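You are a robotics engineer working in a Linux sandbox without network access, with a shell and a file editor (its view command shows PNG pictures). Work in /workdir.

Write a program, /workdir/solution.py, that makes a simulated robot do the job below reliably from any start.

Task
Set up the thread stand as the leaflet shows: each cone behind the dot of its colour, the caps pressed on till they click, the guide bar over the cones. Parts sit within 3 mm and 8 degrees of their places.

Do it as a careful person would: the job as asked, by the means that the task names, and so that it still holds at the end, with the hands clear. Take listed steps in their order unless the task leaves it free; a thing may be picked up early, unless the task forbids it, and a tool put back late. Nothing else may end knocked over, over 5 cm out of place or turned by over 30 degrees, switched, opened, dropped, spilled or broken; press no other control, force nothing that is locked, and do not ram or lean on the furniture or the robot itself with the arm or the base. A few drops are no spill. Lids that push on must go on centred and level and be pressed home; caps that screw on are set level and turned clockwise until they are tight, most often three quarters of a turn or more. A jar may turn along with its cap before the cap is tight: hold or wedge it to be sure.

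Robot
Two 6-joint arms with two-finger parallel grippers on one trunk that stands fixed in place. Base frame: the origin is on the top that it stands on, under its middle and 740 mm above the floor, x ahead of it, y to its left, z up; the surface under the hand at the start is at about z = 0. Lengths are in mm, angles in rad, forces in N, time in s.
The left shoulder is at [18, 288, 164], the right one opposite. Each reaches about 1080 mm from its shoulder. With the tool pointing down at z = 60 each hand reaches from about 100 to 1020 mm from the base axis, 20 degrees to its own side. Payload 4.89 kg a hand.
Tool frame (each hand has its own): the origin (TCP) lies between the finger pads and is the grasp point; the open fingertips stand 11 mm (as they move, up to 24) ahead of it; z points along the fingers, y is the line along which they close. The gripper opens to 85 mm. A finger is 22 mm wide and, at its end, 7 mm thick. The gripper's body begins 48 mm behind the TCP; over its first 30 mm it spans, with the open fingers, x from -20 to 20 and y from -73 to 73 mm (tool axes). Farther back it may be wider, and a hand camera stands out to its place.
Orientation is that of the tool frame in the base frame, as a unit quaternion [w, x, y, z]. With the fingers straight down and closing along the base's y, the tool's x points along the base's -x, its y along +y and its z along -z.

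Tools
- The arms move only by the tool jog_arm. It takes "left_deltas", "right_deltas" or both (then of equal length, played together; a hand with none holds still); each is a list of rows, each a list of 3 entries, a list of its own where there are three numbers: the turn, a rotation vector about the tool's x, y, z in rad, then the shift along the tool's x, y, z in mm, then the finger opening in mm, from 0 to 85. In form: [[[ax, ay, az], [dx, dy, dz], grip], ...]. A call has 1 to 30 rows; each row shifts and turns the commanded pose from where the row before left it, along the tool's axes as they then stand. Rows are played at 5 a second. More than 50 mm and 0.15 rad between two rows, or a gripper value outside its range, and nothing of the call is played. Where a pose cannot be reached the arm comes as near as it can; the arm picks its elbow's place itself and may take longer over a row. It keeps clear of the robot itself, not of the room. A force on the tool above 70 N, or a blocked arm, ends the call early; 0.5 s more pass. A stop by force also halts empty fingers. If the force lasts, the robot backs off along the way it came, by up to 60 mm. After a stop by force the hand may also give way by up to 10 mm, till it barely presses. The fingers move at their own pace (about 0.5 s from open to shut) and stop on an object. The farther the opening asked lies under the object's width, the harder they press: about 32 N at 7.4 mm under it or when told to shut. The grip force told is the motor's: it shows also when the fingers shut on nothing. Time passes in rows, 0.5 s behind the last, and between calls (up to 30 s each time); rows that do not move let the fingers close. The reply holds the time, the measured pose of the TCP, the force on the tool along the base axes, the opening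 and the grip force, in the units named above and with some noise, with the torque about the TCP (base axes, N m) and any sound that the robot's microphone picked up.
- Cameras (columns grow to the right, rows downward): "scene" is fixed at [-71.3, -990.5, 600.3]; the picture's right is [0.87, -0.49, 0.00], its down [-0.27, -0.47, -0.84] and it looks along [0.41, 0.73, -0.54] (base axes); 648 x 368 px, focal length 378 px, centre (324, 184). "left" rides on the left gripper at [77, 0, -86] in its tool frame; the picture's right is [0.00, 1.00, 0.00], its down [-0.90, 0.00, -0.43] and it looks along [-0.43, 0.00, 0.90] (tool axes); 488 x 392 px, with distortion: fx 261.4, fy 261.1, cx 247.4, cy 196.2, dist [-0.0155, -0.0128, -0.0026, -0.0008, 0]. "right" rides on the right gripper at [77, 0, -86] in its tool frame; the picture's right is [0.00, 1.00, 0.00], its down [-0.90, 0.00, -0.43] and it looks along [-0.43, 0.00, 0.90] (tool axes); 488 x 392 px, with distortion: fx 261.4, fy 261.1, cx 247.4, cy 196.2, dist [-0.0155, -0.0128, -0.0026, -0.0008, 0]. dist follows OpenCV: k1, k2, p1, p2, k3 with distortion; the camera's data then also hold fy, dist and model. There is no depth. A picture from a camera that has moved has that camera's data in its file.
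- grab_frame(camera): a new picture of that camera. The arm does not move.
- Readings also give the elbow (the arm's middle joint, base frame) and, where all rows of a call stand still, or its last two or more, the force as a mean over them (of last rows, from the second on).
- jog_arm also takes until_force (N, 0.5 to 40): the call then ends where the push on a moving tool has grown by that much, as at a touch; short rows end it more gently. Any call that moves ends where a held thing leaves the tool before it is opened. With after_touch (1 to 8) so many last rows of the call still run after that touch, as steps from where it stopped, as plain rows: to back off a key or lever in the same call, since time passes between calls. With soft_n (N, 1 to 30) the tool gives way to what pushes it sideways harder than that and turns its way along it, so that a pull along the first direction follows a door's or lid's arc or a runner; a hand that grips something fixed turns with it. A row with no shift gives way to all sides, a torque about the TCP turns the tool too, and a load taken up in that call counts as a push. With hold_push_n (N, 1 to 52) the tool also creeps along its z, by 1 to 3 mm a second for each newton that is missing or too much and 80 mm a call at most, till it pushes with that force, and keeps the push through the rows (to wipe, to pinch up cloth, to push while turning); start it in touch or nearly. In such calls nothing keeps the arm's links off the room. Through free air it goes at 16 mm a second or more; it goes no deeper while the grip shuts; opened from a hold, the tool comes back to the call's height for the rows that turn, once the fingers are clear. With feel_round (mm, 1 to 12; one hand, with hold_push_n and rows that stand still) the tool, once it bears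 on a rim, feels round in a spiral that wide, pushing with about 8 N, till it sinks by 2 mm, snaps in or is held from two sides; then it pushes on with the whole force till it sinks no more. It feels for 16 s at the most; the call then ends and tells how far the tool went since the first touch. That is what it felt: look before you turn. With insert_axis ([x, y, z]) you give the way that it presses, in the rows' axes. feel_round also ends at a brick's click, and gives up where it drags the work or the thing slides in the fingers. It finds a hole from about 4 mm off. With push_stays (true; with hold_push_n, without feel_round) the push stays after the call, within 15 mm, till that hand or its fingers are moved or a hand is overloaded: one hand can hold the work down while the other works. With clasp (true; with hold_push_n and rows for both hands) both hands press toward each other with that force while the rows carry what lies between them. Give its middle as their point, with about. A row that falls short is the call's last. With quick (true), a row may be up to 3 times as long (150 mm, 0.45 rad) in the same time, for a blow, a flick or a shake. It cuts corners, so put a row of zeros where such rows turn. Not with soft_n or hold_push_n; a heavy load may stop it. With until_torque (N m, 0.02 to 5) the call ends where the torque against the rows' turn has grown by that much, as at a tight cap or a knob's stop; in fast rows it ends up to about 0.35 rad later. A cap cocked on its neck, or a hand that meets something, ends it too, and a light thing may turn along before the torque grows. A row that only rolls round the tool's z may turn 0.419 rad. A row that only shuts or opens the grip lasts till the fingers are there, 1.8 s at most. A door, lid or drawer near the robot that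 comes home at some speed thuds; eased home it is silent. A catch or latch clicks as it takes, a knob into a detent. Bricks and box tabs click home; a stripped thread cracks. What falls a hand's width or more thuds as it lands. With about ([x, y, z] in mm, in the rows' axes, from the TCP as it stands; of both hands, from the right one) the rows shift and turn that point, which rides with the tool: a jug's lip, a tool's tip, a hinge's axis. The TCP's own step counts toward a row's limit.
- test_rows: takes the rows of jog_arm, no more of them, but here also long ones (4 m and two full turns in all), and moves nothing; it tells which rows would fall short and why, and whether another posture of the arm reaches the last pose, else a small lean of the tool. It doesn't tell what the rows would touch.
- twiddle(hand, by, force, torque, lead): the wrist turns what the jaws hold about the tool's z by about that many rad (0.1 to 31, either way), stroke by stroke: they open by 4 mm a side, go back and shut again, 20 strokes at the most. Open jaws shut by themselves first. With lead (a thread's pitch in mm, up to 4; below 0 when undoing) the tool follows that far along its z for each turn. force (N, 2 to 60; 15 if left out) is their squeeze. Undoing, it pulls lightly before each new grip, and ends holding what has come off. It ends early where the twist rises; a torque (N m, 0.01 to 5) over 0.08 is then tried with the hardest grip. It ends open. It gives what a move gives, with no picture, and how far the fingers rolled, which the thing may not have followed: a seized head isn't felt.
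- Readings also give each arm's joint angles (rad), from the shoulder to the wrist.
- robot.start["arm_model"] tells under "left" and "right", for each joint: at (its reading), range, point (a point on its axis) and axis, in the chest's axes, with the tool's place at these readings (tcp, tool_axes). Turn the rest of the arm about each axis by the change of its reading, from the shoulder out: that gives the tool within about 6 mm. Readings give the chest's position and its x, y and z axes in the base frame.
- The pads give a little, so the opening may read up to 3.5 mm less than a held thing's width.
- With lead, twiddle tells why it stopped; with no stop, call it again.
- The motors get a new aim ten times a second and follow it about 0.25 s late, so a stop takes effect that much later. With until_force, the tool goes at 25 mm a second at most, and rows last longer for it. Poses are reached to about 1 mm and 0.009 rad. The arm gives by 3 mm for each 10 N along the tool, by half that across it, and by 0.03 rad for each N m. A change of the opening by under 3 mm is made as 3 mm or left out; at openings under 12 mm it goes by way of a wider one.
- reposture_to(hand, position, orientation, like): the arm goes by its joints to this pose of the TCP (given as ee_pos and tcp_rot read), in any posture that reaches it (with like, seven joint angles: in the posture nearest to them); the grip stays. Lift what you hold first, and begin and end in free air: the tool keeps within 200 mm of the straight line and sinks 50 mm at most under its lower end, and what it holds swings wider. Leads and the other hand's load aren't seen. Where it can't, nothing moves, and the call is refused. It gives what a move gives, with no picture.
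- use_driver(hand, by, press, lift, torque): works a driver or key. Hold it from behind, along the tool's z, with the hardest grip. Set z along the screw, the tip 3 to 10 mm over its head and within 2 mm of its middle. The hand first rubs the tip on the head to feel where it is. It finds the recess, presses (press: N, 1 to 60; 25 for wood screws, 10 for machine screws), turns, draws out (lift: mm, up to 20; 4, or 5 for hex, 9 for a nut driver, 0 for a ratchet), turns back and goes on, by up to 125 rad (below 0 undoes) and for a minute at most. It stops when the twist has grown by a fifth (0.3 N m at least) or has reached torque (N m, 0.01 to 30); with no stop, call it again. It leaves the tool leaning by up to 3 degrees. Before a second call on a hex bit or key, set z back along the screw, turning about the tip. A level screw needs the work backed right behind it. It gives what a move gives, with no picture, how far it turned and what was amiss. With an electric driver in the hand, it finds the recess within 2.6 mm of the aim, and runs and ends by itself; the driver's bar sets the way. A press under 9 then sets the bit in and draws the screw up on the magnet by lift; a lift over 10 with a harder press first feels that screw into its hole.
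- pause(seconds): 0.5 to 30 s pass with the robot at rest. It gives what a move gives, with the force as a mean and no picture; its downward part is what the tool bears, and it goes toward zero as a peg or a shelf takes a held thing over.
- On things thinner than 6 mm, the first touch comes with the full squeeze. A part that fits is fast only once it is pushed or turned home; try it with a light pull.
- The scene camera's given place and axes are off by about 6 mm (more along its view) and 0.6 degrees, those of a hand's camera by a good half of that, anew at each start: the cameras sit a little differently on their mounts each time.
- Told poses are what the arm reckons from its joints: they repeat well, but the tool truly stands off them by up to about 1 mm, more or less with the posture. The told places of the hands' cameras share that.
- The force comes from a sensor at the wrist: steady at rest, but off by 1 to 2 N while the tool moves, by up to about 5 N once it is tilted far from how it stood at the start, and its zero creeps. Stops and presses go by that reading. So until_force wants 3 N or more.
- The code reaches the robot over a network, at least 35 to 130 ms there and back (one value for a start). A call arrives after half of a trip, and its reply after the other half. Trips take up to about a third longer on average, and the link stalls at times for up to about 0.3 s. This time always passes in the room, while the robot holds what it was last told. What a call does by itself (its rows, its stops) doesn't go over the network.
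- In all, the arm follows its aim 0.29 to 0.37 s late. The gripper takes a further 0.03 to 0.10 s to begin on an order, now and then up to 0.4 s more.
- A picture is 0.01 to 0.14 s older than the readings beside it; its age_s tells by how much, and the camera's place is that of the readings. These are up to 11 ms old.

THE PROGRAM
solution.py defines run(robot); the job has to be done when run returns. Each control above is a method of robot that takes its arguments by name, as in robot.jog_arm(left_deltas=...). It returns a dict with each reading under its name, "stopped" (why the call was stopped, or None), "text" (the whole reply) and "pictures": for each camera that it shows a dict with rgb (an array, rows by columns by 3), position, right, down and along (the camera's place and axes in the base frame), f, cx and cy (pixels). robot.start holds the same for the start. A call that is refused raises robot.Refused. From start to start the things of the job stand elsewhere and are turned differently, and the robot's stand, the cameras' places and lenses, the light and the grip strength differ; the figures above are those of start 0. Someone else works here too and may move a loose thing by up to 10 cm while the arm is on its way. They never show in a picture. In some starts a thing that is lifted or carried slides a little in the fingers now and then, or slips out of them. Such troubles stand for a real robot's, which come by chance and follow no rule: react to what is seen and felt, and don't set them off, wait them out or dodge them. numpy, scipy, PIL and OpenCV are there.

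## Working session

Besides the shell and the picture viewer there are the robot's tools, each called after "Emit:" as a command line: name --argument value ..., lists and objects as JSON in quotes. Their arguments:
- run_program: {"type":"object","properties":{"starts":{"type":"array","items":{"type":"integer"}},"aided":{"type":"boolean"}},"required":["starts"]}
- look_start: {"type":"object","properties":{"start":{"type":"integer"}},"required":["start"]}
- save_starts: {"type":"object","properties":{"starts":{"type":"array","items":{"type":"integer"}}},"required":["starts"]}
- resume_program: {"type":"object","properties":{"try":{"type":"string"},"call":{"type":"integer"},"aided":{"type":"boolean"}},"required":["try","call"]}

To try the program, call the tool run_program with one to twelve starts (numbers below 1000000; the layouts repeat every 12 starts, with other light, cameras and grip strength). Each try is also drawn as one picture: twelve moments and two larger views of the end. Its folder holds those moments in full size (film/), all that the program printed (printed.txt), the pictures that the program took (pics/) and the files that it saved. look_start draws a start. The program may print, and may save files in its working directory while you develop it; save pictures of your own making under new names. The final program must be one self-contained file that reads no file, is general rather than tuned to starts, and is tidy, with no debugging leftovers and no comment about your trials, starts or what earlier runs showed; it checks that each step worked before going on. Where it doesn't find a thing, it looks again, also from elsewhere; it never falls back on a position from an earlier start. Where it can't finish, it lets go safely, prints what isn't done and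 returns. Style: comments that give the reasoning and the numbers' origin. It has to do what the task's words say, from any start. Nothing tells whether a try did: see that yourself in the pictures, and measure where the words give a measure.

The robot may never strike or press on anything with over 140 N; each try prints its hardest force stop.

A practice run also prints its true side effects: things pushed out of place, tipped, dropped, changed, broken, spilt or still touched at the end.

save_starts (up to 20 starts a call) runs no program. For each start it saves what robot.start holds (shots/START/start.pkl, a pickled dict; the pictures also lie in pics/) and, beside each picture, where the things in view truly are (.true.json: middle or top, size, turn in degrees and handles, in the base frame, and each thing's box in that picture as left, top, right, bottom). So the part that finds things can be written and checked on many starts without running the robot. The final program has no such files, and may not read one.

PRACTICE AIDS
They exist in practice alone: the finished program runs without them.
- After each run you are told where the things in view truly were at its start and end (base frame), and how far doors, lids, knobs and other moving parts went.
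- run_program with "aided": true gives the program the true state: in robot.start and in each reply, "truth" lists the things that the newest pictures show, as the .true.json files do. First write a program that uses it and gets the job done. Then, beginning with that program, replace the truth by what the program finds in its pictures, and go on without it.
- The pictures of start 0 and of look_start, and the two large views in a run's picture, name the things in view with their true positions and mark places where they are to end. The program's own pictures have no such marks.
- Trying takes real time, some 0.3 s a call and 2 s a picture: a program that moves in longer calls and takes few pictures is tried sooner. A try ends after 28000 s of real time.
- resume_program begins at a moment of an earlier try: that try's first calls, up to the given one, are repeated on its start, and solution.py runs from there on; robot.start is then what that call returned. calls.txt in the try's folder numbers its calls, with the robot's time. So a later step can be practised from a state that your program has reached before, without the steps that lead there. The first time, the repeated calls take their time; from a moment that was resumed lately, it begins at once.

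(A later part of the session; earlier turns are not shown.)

```bash
cd /workdir/dev; wc -l src/*.py; cat src/00_head.py src/05_things.py src/10_arm.py
```

```text
   44 src/00_head.py
  110 src/05_things.py
  204 src/10_arm.py
  162 src/20_view.py
  121 src/30_find.py
  136 src/40_measure.py
   59 src/50_room.py
   63 src/55_fallen.py
  665 src/60_job.py
 1564 total
"""Sets up the thread stand in the leaflet's order: felt pads, cone holders, cones, caps, mast, guide bar.

The hand cameras survey the table and are calibrated on the stand's four dots. Each part is then looked at
from close by, taken with a grip that clears its neighbours, measured in the fingers and lowered under a force
guard. Lengths are in mm, angles in rad, forces in N. Sizes of parts and of the hand were measured in pictures
of the hand cameras; those of the arm come from its joint model.
"""
import itertools
from collections import Counter
from dataclasses import dataclass

import cv2
import numpy as np
from scipy.optimize import differential_evolution, least_squares
from scipy.spatial.transform import Rotation

UP = np.array([0.0, 0.0, 1.0])
DOWN = np.diag([-1.0, 1.0, -1.0])      # tool axes with the fingers down and the camera on the robot's side


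class Trouble(Exception):
    """A step did not go as it should; the message says what was seen or felt."""


def turn(vector):
    return Rotation.from_rotvec(vector).as_matrix()


def turn_vector(matrix):
    return Rotation.from_matrix(matrix).as_rotvec()


def wrap(angle, period=2 * np.pi):
    return (angle + period / 2) % period - period / 2


def unit(vector):
    return vector / np.linalg.norm(vector, axis=-1, keepdims=True)


def box_corners(x, y, z):
    return np.array(list(itertools.product(x, y, z)), float)


# ---------------------------------------------------------------------------------------------------------------
# The things of the job. Each is a few convex pieces, which serve both to find it and to keep clear of it.
# ---------------------------------------------------------------------------------------------------------------

TABLE, GREY, WHITE, WOOD, RED, GREEN, BLUE, YELLOW, METAL, HIDDEN = range(10)
THREADS = {RED: 'red', GREEN: 'green', BLUE: 'blue', YELLOW: 'yellow'}

# The stand's frame: origin on the table midway between the dots, x from the dots to the pins, y along the row.
ROW = np.array([-127.5, -42.5, 42.5, 127.5])
PLATE_TOP, DOT_Z, DOT_RADIUS = 18.0, 18.6, 8.0
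PIN_X, PIN_TOP = 43.0, 149.0
SOCKET_X, SOCKET_TOP = 98.0, 52.0
MAST_LENGTH, MAST_IN_BLOCK = 210.0, 6.0        # the mast's foot stands 6 over the table while it is in its block
BLOCK_TOP, CAP_HEIGHT = 36.0, 16.0
EYE_X, EYE_Z = -55.0, 9.7                      # the bar's eyes, from the foot of its hub


def circle(radius, z, middle=(0, 0), count=40):
    angle = np.arange(count) * 2 * np.pi / count
    return np.c_[middle[0] + radius * np.cos(angle), middle[1] + radius * np.sin(angle), np.full(count, z)]


def drum(*rings, middle=(0, 0)):
    return np.vstack([circle(radius, z, middle) for radius, z in rings])


def cone_pieces(colour):
    return [(colour, drum((28, 7), (21, 93), (19.7, 95.5))), (WHITE, drum((11, 95.5), (11, 105)))]


PIECES = {
    'pad': [(GREY, drum((27, 0), (27, 9)))],
    'holder': [(GREY, drum((23, 0), (23, 4))), (GREY, drum((17.2, 4), (13.5, 42.5), (11.4, 47)))],
    'cap': [(WHITE, drum((18, 2), (18, 3))), (WHITE, drum((11, 3), (11, 15), (10.3, CAP_HEIGHT)))],
    'block': [(WOOD, box_corners((-34.3, 34.3), (-34.3, 34.3), (0, BLOCK_TOP)))],
    'mast': [(METAL, box_corners((-6, 6), (-6, 6), (0, MAST_LENGTH)))],
    'bar': [(WHITE, box_corners((-12, 12), (-12, 12), (0, 26))), (WHITE, box_corners((-47, -12), (-6, 6), (0, 10))),
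            (WHITE, box_corners((-63, -47), (-142, 142), (0, 10)))],
    'stand': [(WHITE, np.vstack([drum((20, 0), (20, PLATE_TOP), middle=(x, y)) for x in (7, 95) for y in (-158, 158)])),
              (WHITE, box_corners((SOCKET_X - 13, SOCKET_X + 13), (-13, 13), (PLATE_TOP, SOCKET_TOP)))]
             + [(METAL, drum((4, PLATE_TOP), (4, PIN_TOP), middle=(PIN_X, y))) for y in ROW],
    # The leaflet leans back from its foot; in eight strips its slope shows in the map of heights.
    'leaflet': [(WHITE, np.array([[x * 135, y, x * 265] for x in (i / 8, (i + 1) / 8) for y in (-210, 210)]))
                for i in range(8)] + [(METAL, box_corners((135, 195), (-210, 210), (0, 265)))],
    **{name: cone_pieces(colour) for colour, name in THREADS.items()},
}

# Rims on top of a part: they show even against a background of the part's own colour.
RIMS = {
    'pad': [circle(4.6, 9)],
    'holder': [circle(4.4, 47)],
    'cap': [circle(4.2, CAP_HEIGHT), circle(10.3, CAP_HEIGHT)],
    'mast': [box_corners((-6, 6), (-6, 6), (MAST_LENGTH,))],
    'bar': [circle(6.5, EYE_Z, (EYE_X, y)) for y in ROW],
    **{name: [circle(8.3, 105), circle(11, 105)] for name in THREADS.values()},
}


def frame_of(point, matrix=np.eye(3)):
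    frame = np.eye(4)
    frame[:3, :3], frame[:3, 3] = matrix, point
    return frame


def upright(point, yaw=0.0):
    return frame_of(point, turn(yaw * UP))


def pitched(point, yaw, pitch):
    """A frame whose y axis is level: any way in which a round part, or the mast on a face, can lie."""
    return frame_of(point, turn(yaw * UP) @ turn((0, pitch, 0)))


def placed(frame, points):
    """Points of a frame (or of each of several) in the frame's parent."""
    return np.asarray(points, float) @ np.swapaxes(frame[..., :3, :3], -1, -2) + (
        frame[:3, 3] if frame.ndim == 2 else frame[:, None, :3, 3])


@dataclass(eq=False)
class Thing:
    kind: str
    frame: np.ndarray                  # origin in the middle of its underside, z up when it stands as it should
    match: float = 1.0                 # how much of its outline the pictures bear out

    @property
    def point(self):
        return self.frame[:3, 3]

    @property
    def yaw(self):
        return np.arctan2(-self.frame[0, 1], self.frame[1, 1])

    @property
    def pitch(self):
        return np.arctan2(-self.frame[2, 0], self.frame[2, 2])

    @property
    def stands(self):
        return abs(self.pitch) < 0.15

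    def pieces(self):
        return [placed(self.frame, points) for _, points in PIECES[self.kind]]

    def skin(self):
        """Points on its corners and along its edges."""
        return np.vstack([np.linspace(piece, np.roll(piece, k, 0), 200 // len(piece) + 1).reshape(-1, 3)
                          for piece in self.pieces() for k in (1, 2, 4)])


# ---------------------------------------------------------------------------------------------------------------
# The robot. A pose is (x, y, z, yaw, tilt): the fingers always close along a level line, yaw turns the tool about
# the vertical, and tilt leans it so that its camera comes over the fingers.
# ---------------------------------------------------------------------------------------------------------------

ARM_FOOT = (60.0, 420.0)               # x and |y| of an arm's first axis
SHOULDER_Z, UPPER_ARM, FOREARM = 164.0, 425.0, 392.0
SHOULDER_ASIDE, WRIST_ASIDE = 138.0, 134.0     # from the arm's plane, toward the robot's middle
WRIST_LINK, WRIST_TO_TCP = 100.0, 242.0
ROW_SHIFT, ROW_TURN = 45.0, 0.135      # a tenth under jog_arm's limits
POST = [(np.array([0.0, 0, 0]), np.array([0.0, 0, 40]), 52), (np.array([55.0, 0, 85]), np.array([-90.0, 0, 85]), 38),
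        (np.array([10.0, 0, 100]), np.array([-250.0, 0, 700]), 35)]       # the camera post between the arms


def capsule_points(start, end, spacing=25):
    return np.linspace(start, end, 2 + int(np.linalg.norm(end - start) / spacing))


def pose(point, yaw=0.0, tilt=0.0):
    return np.array([*point, yaw, tilt], float)


def raised(q, height):
    return q + [0, 0, height, 0, 0]


def axes(q):
    return turn(q[3] * UP) @ turn([0, q[4], 0]) @ DOWN


def fingertip(opening):
    """How far the fingertips stand ahead of the TCP; the linkage draws them back as it opens."""
    return np.interp(opening, [12, 24, 40, 54, 70, 85], [24.5, 24.2, 22.5, 20.3, 16.3, 11.1])


def hand_pieces(opening):
    """The hand as convex pieces in the tool frame: each is two cross-sections of four corners."""
    half, tip = opening / 2, fingertip(opening)

    def section(width, y0, y1, z):
        return box_corners((-width, width), (y0, y1), (z,))

    finger = [section(11, half, half + 7.5, tip), section(11, half, half + 14, tip - 33),
              section(19, half + 3, half + 31, tip - 43), section(20, 8, 73, -72), section(20, 8, 70, -95)]
    pieces = [np.array([a, b]) * [1, side, 1] for a, b in zip(finger, finger[1:]) for side in (1, -1)]
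    for x, y, z in (((-20, 20), 45, (-48, -100)),       # palm
                    ((-58, -20), 19, (-83, -120)),      # plug box
                    ((60, 97), 17, (-84, -118))):       # camera
        pieces.append(np.array([box_corners(x, (-y, y), (level,)) for level in z]))
    return pieces


def hand_points(opening):
    """Points all over the hand, at most 8 mm apart, so that not even a pin can pass between them."""
    points = []
    for piece in hand_pieces(opening):
        c = piece.reshape(2, 2, 2, 3)
        weights = []
        for axis in range(3):
            length = np.linalg.norm(np.diff(c, axis=axis), axis=-1).max()
            t = np.linspace(0, 1, int(length / 8) + 2)
            weights.append(np.c_[1 - t, t])
        grid = np.einsum('ai,bj,ck,ijkd->abcd', *weights, c)
        skin = np.ones(grid.shape[:3], bool)
        skin[1:-1, 1:-1, 1:-1] = False
        points.append(grid[skin])
    return np.vstack(points)


class Arm:
    """One arm with its camera. jog_arm adds its rows to the pose last commanded, so that pose is tracked here."""

    def __init__(self, robot, hand):
        self.robot, self.hand = robot, hand
        self.side = 1 if hand == 'left' else -1
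        self.foot = np.array([ARM_FOOT[0], self.side * ARM_FOOT[1], 0.0])
        self.reply = robot.start
        self.point, self.axes = self.measured()
        self.opening = float(np.clip(self.width, 0, 85))
        self.clicks = 0                # how many the microphone has told during this arm's moves
        self.load = self.hold = None   # the thing in the fingers, in the tool frame, and how it is gripped
        self.mount = np.zeros(6)       # shift and turn of the camera from its told place, in its own axes
        self.table_tint, self.table_light = None, 4.7      # how this camera shows the table; learnt from its pictures

    @property
    def width(self):
        return self.reply[self.hand + '_width']

    @property
    def q(self):
        """The commanded pose, with the yaw counted so that the last joint stays within half a turn of its middle."""
        yaw = np.arctan2(-self.axes[0, 1], self.axes[1, 1])
        tilt = np.arctan2(self.axes[2, 0], -self.axes[2, 2])
        return self.unwound(pose(self.point, yaw, tilt))

    def measured(self):
        w, x, y, z = self.reply[self.hand + '_tcp_rot']
        return np.array(self.reply[self.hand + '_ee_pos'], float), Rotation.from_quat([x, y, z, w]).as_matrix()

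    def wrist(self, q):
        """Distance and bearing of the wrist from the arm's foot, and the bearing of the arm's plane."""
        offset = q[:3] - WRIST_TO_TCP * axes(q)[:, 2] - self.foot
        distance, bearing = np.hypot(*offset[:2]), np.arctan2(offset[1], offset[0])
        return distance, bearing, bearing + self.side * np.arcsin(min(1.0, WRIST_ASIDE / distance))

    def unwound(self, q):
        plane = self.wrist(q)[2]
        return pose(q[:3], plane + wrap(q[3] - plane), q[4])

    def links(self, q):
        """The arm at a pose, elbow up, as capsules (end, end, radius); None if it is out of reach."""
        plane = self.wrist(q)[2]
        out = np.array([np.cos(plane), np.sin(plane), 0])
        inward = self.side * np.cross(out, UP)
        along = axes(q)[:, 2]
        wrist = q[:3] - WRIST_TO_TCP * along
        joint = wrist - WRIST_LINK * unit(self.side * np.cross(inward, along))
        shoulder = self.foot + SHOULDER_Z * UP
        reach, rise = (joint - shoulder) @ out, joint[2] - SHOULDER_Z
        span = np.hypot(reach, rise)
        if not 125 < span < UPPER_ARM + FOREARM - 10:
            return None
        angle = np.arctan2(rise, reach) + np.arccos((span ** 2 + UPPER_ARM ** 2 - FOREARM ** 2) / (2 * span * UPPER_ARM))
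        elbow = shoulder + UPPER_ARM * (np.cos(angle) * out + np.sin(angle) * UP)
        aside = SHOULDER_ASIDE * inward
        return [(self.foot, shoulder, 76), (shoulder, shoulder + 1.15 * aside, 62), (shoulder + aside, elbow + aside, 55),
                (elbow, elbow + 1.1 * aside, 58), (elbow, joint - WRIST_ASIDE * inward, 42),
                (joint - (WRIST_ASIDE + 15) * inward, joint, 42), (joint, wrist, 42),
                (wrist - 20 * along, q[:3] - 125 * along, 42)]

    def sweep(self, start, goal):
        """Poses from start to goal that swing the wrist round the arm's foot, so it never cuts across the arm."""
        (r0, b0, _), (r1, b1, _) = self.wrist(start), self.wrist(goal)
        count = 1 + int(max(np.hypot(r1 - r0, max(r0, r1) * (b1 - b0)) / 40, np.linalg.norm((goal - start)[3:]) / 0.13))
        path = []
        for t in np.linspace(0, 1, count + 1):
            q = start + t * (goal - start)
            r, b = r0 + t * (r1 - r0), b0 + t * (b1 - b0)
            q[:2] = self.foot[:2] + r * np.array([np.cos(b), np.sin(b)]) + WRIST_TO_TCP * axes(q)[:2, 2]
            path.append(q)
        return path

    def rows(self, path):
        """One row for each pose of a path."""
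        point, frame, rows = self.point, self.axes, []
        for q in path:
            rows.append([turn_vector(frame.T @ axes(q)).tolist(), (frame.T @ (q[:3] - point)).tolist(), self.opening])
            point, frame = q[:3], axes(q)
        return {self.hand + '_deltas': rows}

    def can_follow(self, path):
        """Asks the robot whether the path is in reach and clear of the robot itself."""
        keep = np.unique(np.linspace(len(path) - 1, 0, 30).round().astype(int))
        try:
            return 'fall short' not in self.robot.test_rows(**self.rows([path[i] for i in keep]))['text']
        except self.robot.Refused:
            return False

    def follow(self, path, step=ROW_SHIFT, guard=None):
        """Moves through the poses. Returns True if a touch of `guard` newtons ended the move."""
        todo, last = [], self.q
        for q in path:
            change = np.r_[q[:3] - last[:3], wrap(q[3:] - last[3:])]
            count = 1 + int(max(np.linalg.norm(change[:3]) / step, np.linalg.norm(change[3:]) / ROW_TURN))
            todo += list(np.linspace(last, last + change, count + 1)[1:])
            last = todo[-1]
        while todo:
            batch, todo = todo[:30], todo[30:]
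            self.reply = self.robot.jog_arm(**self.rows(batch), **({'until_force': guard} if guard else {}))
            self.point, self.axes = self.measured()
            self.clicks += 'snap' in self.reply['text']
            stopped = self.reply['stopped'] or ''
            if 'left the tool' in stopped:
                # That is also told when one finger loses its light touch of a pad, so the grip itself is asked.
                if self.load and not self.holds():
                    raise Trouble(f'the {self.load.kind} slipped out of the fingers')
                todo = batch[1 + np.argmin([np.linalg.norm(q[:3] - self.point) for q in batch]):] + todo
            elif guard and 'force' in stopped:
                return True
            elif stopped or np.linalg.norm(self.point - batch[-1][:3]) > 6:
                raise Trouble(stopped or f'the {self.hand} arm fell short of its aim')
            else:
                # The arm rests within about 1 mm and 0.009 rad of its aim, on either side: leaning a little toward
                # each reading keeps the tracked pose from drifting.
                self.point = 0.75 * batch[-1][:3] + 0.25 * self.point
                self.axes = axes(batch[-1]) @ turn(0.25 * turn_vector(axes(batch[-1]).T @ self.axes))
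        return False

    def grip(self, opening):
        """Three still rows let the fingers settle. Returns the opening that they came to.
        Felt gives way in jerks, each of which ends the call; a pad that is lifted before the last one drops out."""
        self.opening = float(opening)
        for _ in range(6):
            self.reply = self.robot.jog_arm(**{self.hand + '_deltas': [[[0, 0, 0], [0, 0, 0], self.opening]] * 3})
            if not self.reply['stopped']:
                break
        return self.width

    def holds(self):
        """Whether something is between the fingers. Empty, they show under 0.4 N unless they are shut."""
        for _ in range(2):
            if self.grip(self.opening) > 5 and self.reply[self.hand + '_gripper_force'] > 1:
                return True
        return False
```

```bash
cd /workdir/dev; cat src/60_job.py | head -420
```

```text
# ---------------------------------------------------------------------------------------------------------------
# The job.
# ---------------------------------------------------------------------------------------------------------------

@dataclass(frozen=True)
class Grip:
    opening: float                     # before the grip: some 5 mm free on each side, more where the part may lean
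    width: float                       # of the part where it is held
    height: float                      # of that place on the part's axis
    depth: float = 0.0                 # how far the fingertips go down past it
    squeeze: float = 0.0               # the opening asked for; 0 gives the full 32 N


GRIPS = {
    # Felt squashes, and its hole with it: at 46 of 54 mm the pad is held with 3 N; from 42 mm on it binds on the pin.
    'pad': Grip(64, 46.4, 4.5, 2.7, squeeze=46), 'holder': Grip(41, 29, 31), 'cap': Grip(33, 22, 5.2),
    'mast': Grip(30, 12, 160), 'bar': Grip(38, 24, 5.5), **dict.fromkeys(THREADS.values(), Grip(58, 44.5, 73)),
}
# A fallen part is best taken at its middle, so that it doesn't swing. The other grips are for cramped places.
FALLEN_GRIPS = {
    'pad': [Grip(68, 46.4, 4.5, 2, squeeze=46), Grip(61, 46.4, 4.5, 0, squeeze=46)],
    'holder': [Grip(58, 32, 24, 9), Grip(41, 29, 34, 5), Grip(54, 46, 2, 3), Grip(54, 46, 2, 0.5)],
    'cap': [Grip(48, 35, 2.5, 6), Grip(43, 35, 2.5, 2)],
    'mast': [Grip(26, 12, height, 3.5) for height in (105, 75, 135, 45, 165)],
    'bar': [Grip(40, 24, 13, 6)],
    **dict.fromkeys(THREADS.values(), [Grip(68, 49, 55, 10), Grip(57, 45, 80, 4), Grip(65, 54, 20, 4)]),
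}
# How far from upright a part may be let go and still fall onto its foot: about 0.6 of the angle at which it tips.
RIGHTS_ITSELF = {'pad': 0.85, 'holder': 0.55, 'cap': 0.7, 'mast': 0.01, 'bar': 0.6, **dict.fromkeys(THREADS.values(), 0.3)}
# Heights of a part's underside where it meets what it goes on or into, and where it is home.
ENTRY = {**dict.fromkeys(GRIPS, PIN_TOP), 'mast': SOCKET_TOP, 'bar': PLATE_TOP + MAST_LENGTH}
SEAT = {'pad': PLATE_TOP, 'holder': PLATE_TOP + 9, **dict.fromkeys(THREADS.values(), PLATE_TOP + 13), 'cap': 137,
        'mast': PLATE_TOP, 'bar': PLATE_TOP + MAST_LENGTH - 20}

# Poses of the left hand (mirrored for the right) that show the table from the arms' feet to the leaflet. They are
# high enough to need no knowledge of what stands there.
SURVEY = [(340, 40, 420, 0, 0.3), (430, 190, 420, 0, 0), (400, 330, 420, -0.2, 0.5), (400, 590, 420, 0.25, 0.4),
          (450, 470, 420, 0, 0.05)]
PARK = (420, 520, 430, 0, 0)
# Poses in the stand's frame whose heights, turns and leans tell a camera's shift from its turn.
CALIBRATION = [(20, -30, 290, 0.9, 0), (20, 30, 290, -0.9, 0), (40, 0, 300, 0, 0.5), (43, -40, 190, 0, 0),
               (43, 40, 190, 0, 0.4)]
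ALL_ROUND = [(0, -0.25), (1.4, -0.25), (0, 0.8), (-1.4, -0.25)]        # yaw and tilt for looks from four sides
IN_VIEW = (-15, 0, 200)                # a point of the tool frame that the camera sees well over the fingers
TILTS = (-0.8, 1.1)                    # with the fingertips on the table, camera and plug box then clear it by 10 mm
# The chamfers catch a part within about 1.5 mm, so places 2 mm apart leave no gap; depth (x) is the least sure.
PECKS = [(0, 0), (0, 0), (2, 0), (-2, 0), (1, 1.8), (-1, -1.8), (1, -1.8), (-1, 1.8), (4, 0), (-4, 0)]
TOUCH = 4.0                            # the force reading is off by up to 2 N while the tool moves
SLIDE = 30.0                           # allowed for a part that slides down in the fingers
HOVER = 70.0
TRIES = 10


def righting_tilt(rise):
    """The hand's tilt at which a held part stands upright, from the part's axis in the tool frame."""
    return np.arctan2(rise[0], -rise[2])


def shortfall(kind, tilt):
    """By how much the hand fails to lean far enough to stand a part up safely, if that takes this tilt."""
    return max(0.0, abs(tilt - np.clip(tilt, *TILTS)) - RIGHTS_ITSELF[kind] / 2)


class Job:
    def __init__(self, robot):
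        self.robot = robot
        self.arms = [Arm(robot, hand) for hand in ('left', 'right')]
        self.active = None             # the arm at work; the other is parked
        self.table = self.stand = self.colours = self.leaflet = None
        self.loose = []
        self.fitted = {}               # by kind and place; in the stand's frame
        self.views = []                # of the last survey
        self.last_held = None          # where a part last left the fingers
        self.attempt = 0               # at the present step
        self.random = np.random.default_rng(0)
        self.stood_mast = None         # the mast, if it was stood on the table

    # --- Moving ------------------------------------------------------------------------------------------------

    def things(self):
        on_stand = [Thing(thing.kind, self.stand.frame @ thing.frame) for thing in self.fitted.values()]
        return [thing for thing in (self.stand, self.leaflet) if thing] + on_stand + self.loose

    def whim(self):
        """A chance addition to a choice's cost that grows with the attempts, so that a failure isn't just repeated."""
        return self.random.uniform(0, max(0, self.attempt - 1) / 2)

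    def other(self, arm):
        return self.arms[1 - self.arms.index(arm)]

    @staticmethod
    def parked(arm):
        return np.array(PARK) * [1, arm.side, 1, 1, 1]

    @staticmethod
    def tool_points(arm):
        return np.vstack([hand_points(arm.hold.opening), arm.load.skin()]) if arm.load else hand_points(arm.opening)

    def is_free(self, arm, q, points, margin=0):
        """Whether a pose is in reach, with the wrist over the table and hand and load clear of the robot. The robot
        keeps its links apart by itself, but it doesn't know what the hand holds."""
        links, other = arm.links(q), self.other(arm)
        return (links is not None and all(min(start[2], end[2]) > radius + 52 for start, end, radius in links[3:7])
                and self_clearance(links, q, points, POST + other.links(self.parked(other))) > margin)

    def route(self, arm, goal, then=()):
        """Straight up, across at a height that clears everything, and straight down to the goal.
        None if the arm can't go that way and on through the poses `then`."""
        room, points = Room(self.things()), self.tool_points(arm)
        start, goal = arm.q, arm.unwound(goal)
        flat = arm.sweep(raised(start, -start[2]), raised(goal, -goal[2]))
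        least = max(room.overlap(placed(frame_of(q[:3], axes(q)), points), 15) for q in flat)
        least += SLIDE + 10 if arm.load else 20
        low, high = sorted((start[2], goal[2]))
        levels = [max(least, z) for z in (high, low, 150)] + [least + extra for extra in (50, 100, 200)]
        for level in dict.fromkeys(levels):
            path = [raised(q, level) for q in flat]
            if all(self.is_free(arm, q, points) for q in path[1:]) \
                    and all(room.arm_overlap(arm.links(q), q, points, 15) < -19 for q in path[1:]) \
                    and arm.can_follow(path + [goal, *then]):
                return path + [goal]
        return None

    def go_to_first(self, options, height=0.0):
        """Goes to a height over the first pose of these (arm, pose) that has a clear way, and returns that pair."""
        for arm, q in itertools.islice(options, 60):
            self.use(arm)
            path = self.route(arm, raised(q, height), then=[q])
            if path:
                arm.follow(path)
                return arm, q
        return None, None

    def travel(self, arm, goal):
        if self.go_to_first([(arm, goal)])[0] is None:
            raise Trouble(f'no clear way for the {arm.hand} arm to {goal[:3].round()}')

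    def use(self, arm):
        if self.active not in (None, arm):
            self.travel(self.active, self.parked(self.active))
        self.active = arm

    @staticmethod
    def lower(arm, depth, step=5, guard=TOUCH):
        """Straight down. Returns True if it touched something."""
        return arm.follow([raised(arm.q, -depth)], step, guard)

    # --- Looking -----------------------------------------------------------------------------------------------

    def look(self, arm):
        picture = self.robot.grab_frame(camera=arm.hand)['pictures'][arm.hand]
        other = self.other(arm)
        return View(arm, picture, POST + (arm.links(arm.q) or [])[:5] + (other.links(other.q) or []))

    def survey(self, repeat):
        """Looks at the whole table; if that is a repeat, from a little elsewhere each time."""
        shift = np.array([35 * np.cos(2.4 * repeat), 35 * np.sin(2.4 * repeat), 0, 0.15 * (-1) ** repeat, 0]) * bool(repeat)
        self.views = []
        for arm in sorted(self.arms, key=lambda arm: arm is not self.active):
            for q in np.array(SURVEY) * [1, arm.side, 1, arm.side, 1]:
                if self.go_to_first([(arm, q + shift), (arm, q)])[0]:
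                    if arm.opening < 85:
                        arm.grip(85)
                    self.views.append(self.look(arm))

    def find_things(self):
        plan = Plan(self.views)
        self.table = find_table(plan)
        self.leaflet = find_leaflet(plan, self.stand) or self.leaflet
        self.loose = find_parts(plan, [thing for thing in (self.stand, self.leaflet) if thing])
        # The thin, mirroring mast shows badly from afar, so it is taken to stand where it should till a close look.
        if self.missing()['mast']:
            blocks = [thing for thing in self.loose if thing.kind == 'block']
            self.loose += [self.stood_mast] if self.stood_mast else [
                Thing('mast', block.frame @ frame_of(MAST_IN_BLOCK * UP)) for block in blocks[:1]]

    def missing(self):
        return Counter(kind for kind, _ in self.steps()) - Counter(thing.kind for thing in self.things())

    def get_ready(self, repeat):
        """Lifts the hands clear, finds everything and calibrates both cameras."""
        for arm in self.arms:
            arm.follow([raised(arm.q, PARK[2] - arm.q[2])])
        for arm in self.arms:
            arm.follow(arm.sweep(arm.q, self.parked(arm)))
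        self.survey(repeat)
        stand, self.colours = find_stand(self.views)
        if stand is None:
            raise Trouble('the stand is not to be seen')
        own = {arm: [view for view in self.views if view.arm is arm] for arm in self.arms}
        for arm in self.arms:
            self.stand = fit_stand(own[arm], stand, self.colours, 25, True) or stand
        self.find_things()
        for arm in self.arms[::-1]:
            for q in CALIBRATION:
                if self.go_to_first([(arm, pose(placed(self.stand.frame, q[:3]), self.stand.yaw + q[3], q[4]))])[0]:
                    own[arm].append(self.look(arm))
            stand = fit_stand(own[arm], self.stand, self.colours, 25, True)
            if stand is None:
                raise Trouble('the dots do not agree between the pictures')
            self.stand = stand
        self.find_things()
        self.find_missing(self.missing())

    def look_again(self, repeat):
        """Finds everything anew. A part that shows at a new place may have fallen, and counts as missing for now."""
        before = [thing for thing in self.loose if thing.stands]
        self.survey(repeat)
        stand = fit_stand(self.views, self.stand, self.colours, 10) or find_stand(self.views)[0]
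        if stand is None:
            raise Trouble('the stand is not to be seen')
        self.stand = stand
        self.find_things()
        self.loose = [thing for thing in self.loose if thing.kind in ('block', 'mast') or any(
            old.kind == thing.kind and np.linalg.norm(old.point - thing.point) < 6 for old in before)]

    def look_round(self, place):
        room, points, views = Room(self.things()), hand_points(85), []
        for yaw, tilt in ALL_ROUND:
            q = pose((*place, 15), yaw, tilt)
            q[:3] -= axes(q) @ IN_VIEW
            q[2] += max(0, 25 + room.overlap(placed(frame_of(q[:3], axes(q)), points), 15))
            arms = sorted(self.arms, key=lambda arm: np.linalg.norm(arm.foot - q[:3]) - 250 * (arm is self.active))
            arm, _ = self.go_to_first([(arm, q) for arm in arms if self.is_free(arm, q, points)])
            if arm:
                views.append(self.look(arm))
        return views

    def find_missing(self, wanted):
        """Looks from all round at the places where missing parts may be, the nearest to where one fell first. A fair
        match has to wait till the other places are seen; things that merely look alike score up to about 0.5."""
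        for kind, count in wanted.items():
            fair = []
            places = [place for place in stray_patches(self.views, kind, self.things()) if inside(self.table, place) > 5]
            if self.last_held is not None:
                places = sorted(places, key=lambda place: np.linalg.norm(place - self.last_held))[:3] + [self.last_held]
            note('strays', kind, np.array(places))
            for _ in range(count):
                while places and not any(thing.match > 0.62 for thing in fair):
                    place = places.pop(0)
                    views = self.look_round(place)
                    if len(views) > 1:
                        thing = find_fallen(views, kind, place, self.things())
                        note('fallen', kind, thing.frame, thing.pitch, thing.match, place, _pack(views, self.things()))
                        if thing.match > 0.45 and not (kind == 'mast' and thing.stands):
                            fair.append(thing)
                if fair:
                    best = max(fair, key=lambda thing: thing.match)
                    self.loose = [other for other in self.loose if not other.kind == kind == 'mast'] + [best]
                    fair = [thing for thing in fair if np.linalg.norm(thing.point - best.point) > 40]

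    def see_stand(self, view):
        stand = fit_stand([view], self.stand, self.colours, 10)
        if stand is None:
            raise Trouble('the dots are not where they were')
        self.stand = stand

    def locate(self, view, thing):
        """A loose thing's place from close by."""
        if thing.kind == 'mast' and thing.stands and thing.point[2] > MAST_IN_BLOCK / 2:
            block = self.locate(view, Thing('block', upright(thing.point * [1, 1, 0], thing.yaw)))
            if hole_is_empty(view, block.frame @ frame_of(BLOCK_TOP * UP)):
                raise Trouble('the mast is not in its block')
            return self.leaning_mast(view, block.frame @ frame_of(MAST_IN_BLOCK * UP))
        if thing.kind == 'mast':
            return refined([view], thing, (2, 2, 0, 0.02, 0), reaches=(8, 4, 2, 1.5))
        is_round = thing.stands and thing.kind not in ('bar', 'block')
        rough = best_place([view], thing.kind, thing.frame, 8, 1, [0] if is_round else np.radians(np.arange(-6, 7, 2)))
        note('locate', thing.kind, rough.frame, rough.match)
        if rough.match < (0.42 if thing.stands else 0.3):
            raise Trouble(f'the {thing.kind} is not where it was')
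        return refined([view], rough, (2, 2, 0.4, 0 if is_round else 0.03, 0))

    @staticmethod
    def leaning_mast(view, frame):
        """The mast stands loose in a hole and may lean by 0.03 either way."""
        def frame_at(x):
            return frame @ frame_of((0, 0, 0), turn((x[0], x[1], 0)))

        return Thing('mast', frame_at(fit_outline([view], 'mast', frame_at, (0.02, 0.02), reaches=(8, 4, 2, 1.5))[0]))

    def seen_in_place(self, kind, place):
        """Looks at a place on the stand. Returns the part, in the stand's frame, if it sits there."""
        back, height = {'holder': (100, 220), 'mast': (0, 275), 'bar': (40, 300)}.get(kind, (50, 220))
        q = pose(placed(self.stand.frame, (place[0] - back, place[1], height)), self.stand.yaw)
        arm, _ = self.go_to_first([(self.active, q), (self.other(self.active), q)])
        if arm is None:
            raise Trouble('no clear way to look at the stand')
        view = self.look(arm)
        self.see_stand(view)
        frame = self.stand.frame @ frame_of((*place, SEAT[kind]))
        if kind == 'mast':
            there = not hole_is_empty(view, self.stand.frame @ frame_of((*place, SOCKET_TOP)))
            frame = self.leaning_mast(view, frame).frame
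        else:
            if kind == 'bar':          # its weight draws the loose mast forward by 4.5 mm, and it sags by 0.07
                frame = self.stand.frame @ pitched((SOCKET_X - 4.5, 0, SEAT[kind]), 0, -0.07)
            # A cap may still lack its press, and a holder doesn't show against its pad.
            frames = np.array([frame_of(rise * UP) @ frame for rise in ((0, 2, 4, 6) if kind == 'cap' else (0,))])
            behind = [p for thing in self.things() if thing.kind == 'pad' and kind == 'holder' for p in thing.pieces()]
            match = agreement([view], kind, frames, behind).max()
            note('check', kind, frame, match)
            there = match > 0.28
        return Thing(kind, np.linalg.inv(self.stand.frame) @ frame) if there else None

    # --- Taking and setting down -------------------------------------------------------------------------------

    @staticmethod
    def grip_pose(thing, grip, yaw, tilt):
        """The pose at which the fingers take a thing. A leaning finger takes it near its lowest corner."""
        aside = 7.7 * np.clip(tilt / 0.6, -1, 1)
        spot = placed(thing.frame, grip.height * UP) + ((11 - abs(aside)) * np.sin(abs(tilt)) - grip.depth) * UP
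        return pose(spot - axes(pose(spot, yaw, tilt)) @ (-aside, 0, fingertip(grip.width)), yaw, tilt)

    @staticmethod
    def grip_angles(thing):
        """Each yaw and tilt with which a thing can be taken, and how little it is liked."""
        if thing.stands:
            count = {'bar': 1, 'mast': 4}.get(thing.kind, 24)
            return [(thing.yaw + 2 * np.pi * i / count, tilt, 8 * tilt) for i in range(count) for tilt in (0, 0.3, 0.55, 0.75)]
        # The hand leans toward the top of a fallen part, so that it can lean the other way to stand it up. The jaws
        # turn a part that is a little askew, and a round one on its head can be taken from any side.
        on_head = abs(thing.pitch) > np.pi - 0.15 and thing.kind != 'bar'
        askews = np.arange(12) * np.pi / 12 if on_head else (0, 0.2, -0.2)
        return [(thing.yaw + half + askew, tilt,
                 tilt ** 2 + (tilt - pitch) ** 2 + 30 * shortfall(thing.kind, tilt - pitch) + 60 * abs(askew) * (not on_head))
                for half, pitch in ((0, thing.pitch), (np.pi, -thing.pitch)) for askew in askews
                for tilt in np.linspace(*TILTS, 20)]

    def grip_options(self, thing, grip, mouth):
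        """Arms and poses to take a thing with, the most upright, roomy and little turned first."""
        underside = thing.skin()[:, 2].min()
        room = Room([other for other in self.things() if other is not thing], above=underside + 2)
        points = np.vstack([hand_points(grip.opening), hand_points(grip.width)[::3]])
        options = []
        for arm, (yaw, tilt, dislike) in itertools.product(self.arms, self.grip_angles(thing)):
            q = arm.unwound(self.grip_pose(thing, grip, yaw, tilt))
            roll = abs(q[3] - arm.wrist(q)[2])
            fitting = pose(mouth + q[:3] - thing.point + 80 * UP, self.stand.yaw, tilt) if thing.stands else q
            if roll > (2.8 if thing.stands else np.pi) or not all(self.is_free(arm, at, points, 8) for at in (q, fitting)):
                continue
            tightness = next((cost for margin, cost in ((9, 0), (5, 1.5), (2, 7)) if
                              room.arm_overlap(arm.links(q), q, points, margin) < -3), None)
            if tightness is not None:
                reach = np.linalg.norm(q[:3] - arm.foot) + np.linalg.norm(mouth - arm.foot)
                cost = dislike + tightness + 0.4 * roll + 0.3 * abs(q[3]) + reach / 250 + 0.5 * (arm is not self.active)
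                options.append((cost + self.whim(), arm, q))
        return [option[1:] for option in sorted(options, key=lambda option: option[0])]

    def take(self, kind, mouth):
        """Takes the part of a kind that is nearest to where it goes, of those that the hand can get at. Fallen ones
        and those on the plate come first, as they are in the way. Returns the arm and the part as it was found."""
        parts = sorted((thing for thing in self.loose if thing.kind == kind),
                       key=lambda thing: np.linalg.norm(thing.point - mouth))
        if not parts:
            raise Trouble(f'no {kind} is to be seen')
        parts = [thing for thing in parts if not thing.stands or thing.point[2] > PLATE_TOP / 2] or parts
        for thing in parts:
            for grip in [GRIPS[kind]] if thing.stands else FALLEN_GRIPS[kind]:
                for arm in self.arms:
                    arm.opening = grip.opening
                arm, q = self.go_to_first(self.grip_options(thing, grip, mouth), HOVER)
                if arm:
                    self.close_on(arm, thing, grip, q)
                    return arm, thing
        if not (kind == 'mast' and parts[0].stands):
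            self.nudge(parts[0])
        raise Trouble(f'no grip on the {kind} clears its neighbours')

    def nudge(self, thing):
        """Pushes a thing into the open with the shut fingertips, low down so that it slides or rolls."""
        others, skin, points = [other for other in self.things() if other is not thing], thing.skin(), hand_points(0)
        middle, low = skin.mean(0), skin[:, 2].min()
        room, whole_room = Room(others, above=low + 2), Room(self.things(), above=low + 2)
        ways = {}                      # by direction: how far the thing can go, and how good that is
        for angle in np.arange(16) * np.pi / 8:
            way = np.array([np.cos(angle), np.sin(angle), 0])
            free = list(itertools.takewhile(lambda d: room.overlap(skin + d * way, 0) < 2, (15, 30, 45, 60)))
            end = (middle + max(free, default=0) * way)[:2]
            if free and inside(self.table, end) > min(100, inside(self.table, middle)):
                ways[angle] = free[-1], min(gap(end, other) for other in others) + free[-1] / 4
        options = []
        for angle, (length, worth) in ways.items():
            way = np.array([np.cos(angle), np.sin(angle), 0])
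            behind = -((skin - middle) @ way)[np.abs(np.cross(skin - middle, way)[:, 2]) < 15].min(initial=-10)
            for arm, yaw, tilt, height in itertools.product(self.arms, np.arange(8) * np.pi / 4, (0, 0.4, -0.4, 0.8), (3, 12)):
                q = pose(middle - (behind + 17) * way, yaw, tilt)
                q[:3] -= axes(q)[:, 2] * fingertip(0)
                q[2] = low + height - (points @ axes(q)[2]).min()
                path = [q + [*(d * way), 0, 0] for d in np.linspace(0, length + 8, 5)]
                if height < np.ptp(skin[:, 2]) - 3 and all(self.is_free(arm, at, points, 8) for at in path[::4]) \
                        and whole_room.arm_overlap(arm.links(q), q, points, 3) < -1 \
                        and all(room.arm_overlap(arm.links(at), at, points, 3) < -1 for at in path[1:]):
                    cost = 5 * abs(tilt) + height + abs(wrap(yaw)) - worth + 10 * self.whim()
                    options.append((cost, arm, arm.unwound(q), path[-1] - q))
        options.sort(key=lambda option: option[0])
        for arm in self.arms:
            arm.opening = 0.0
        for _, arm, q, push in options[:30]:
            if self.go_to_first([(arm, q)], 20)[0]:
                note('nudge', thing.kind, q, push)
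                if not arm.follow([q], 5, TOUCH):
                    arm.follow([q + push], 5, 2 * TOUCH)
                    arm.follow([arm.q - 6 * unit(push)])
                self.last_held = middle[:2] + push[:2]
                return

    def close_on(self, arm, thing, grip, q):
        """Goes down round a thing, grips it and lifts it. It may have been moved, so it is looked at on the way."""
        seen = self.locate(self.look(arm), thing)
        q = self.grip_pose(seen, grip, q[3] + wrap(seen.yaw - thing.yaw), q[4])
        arm.follow([raised(q, HOVER - 15)])
        if arm.follow([q], 5, TOUCH) and arm.q[2] > q[2] + 2:
            raise Trouble(f'the hand touched something {arm.q[2] - q[2]:.0f} mm short of the {thing.kind}')
        if np.linalg.norm(self.locate(self.look(arm), seen).point - seen.point) > (3 if thing.stands else 6):
            raise Trouble(f'the {thing.kind} is not between the fingers')
        width = arm.grip(grip.squeeze)
        if not arm.holds() or abs(width - grip.width) > 4:
            arm.grip(grip.opening)
            raise Trouble(f'the fingers shut to {width} mm on the {thing.kind}')
```

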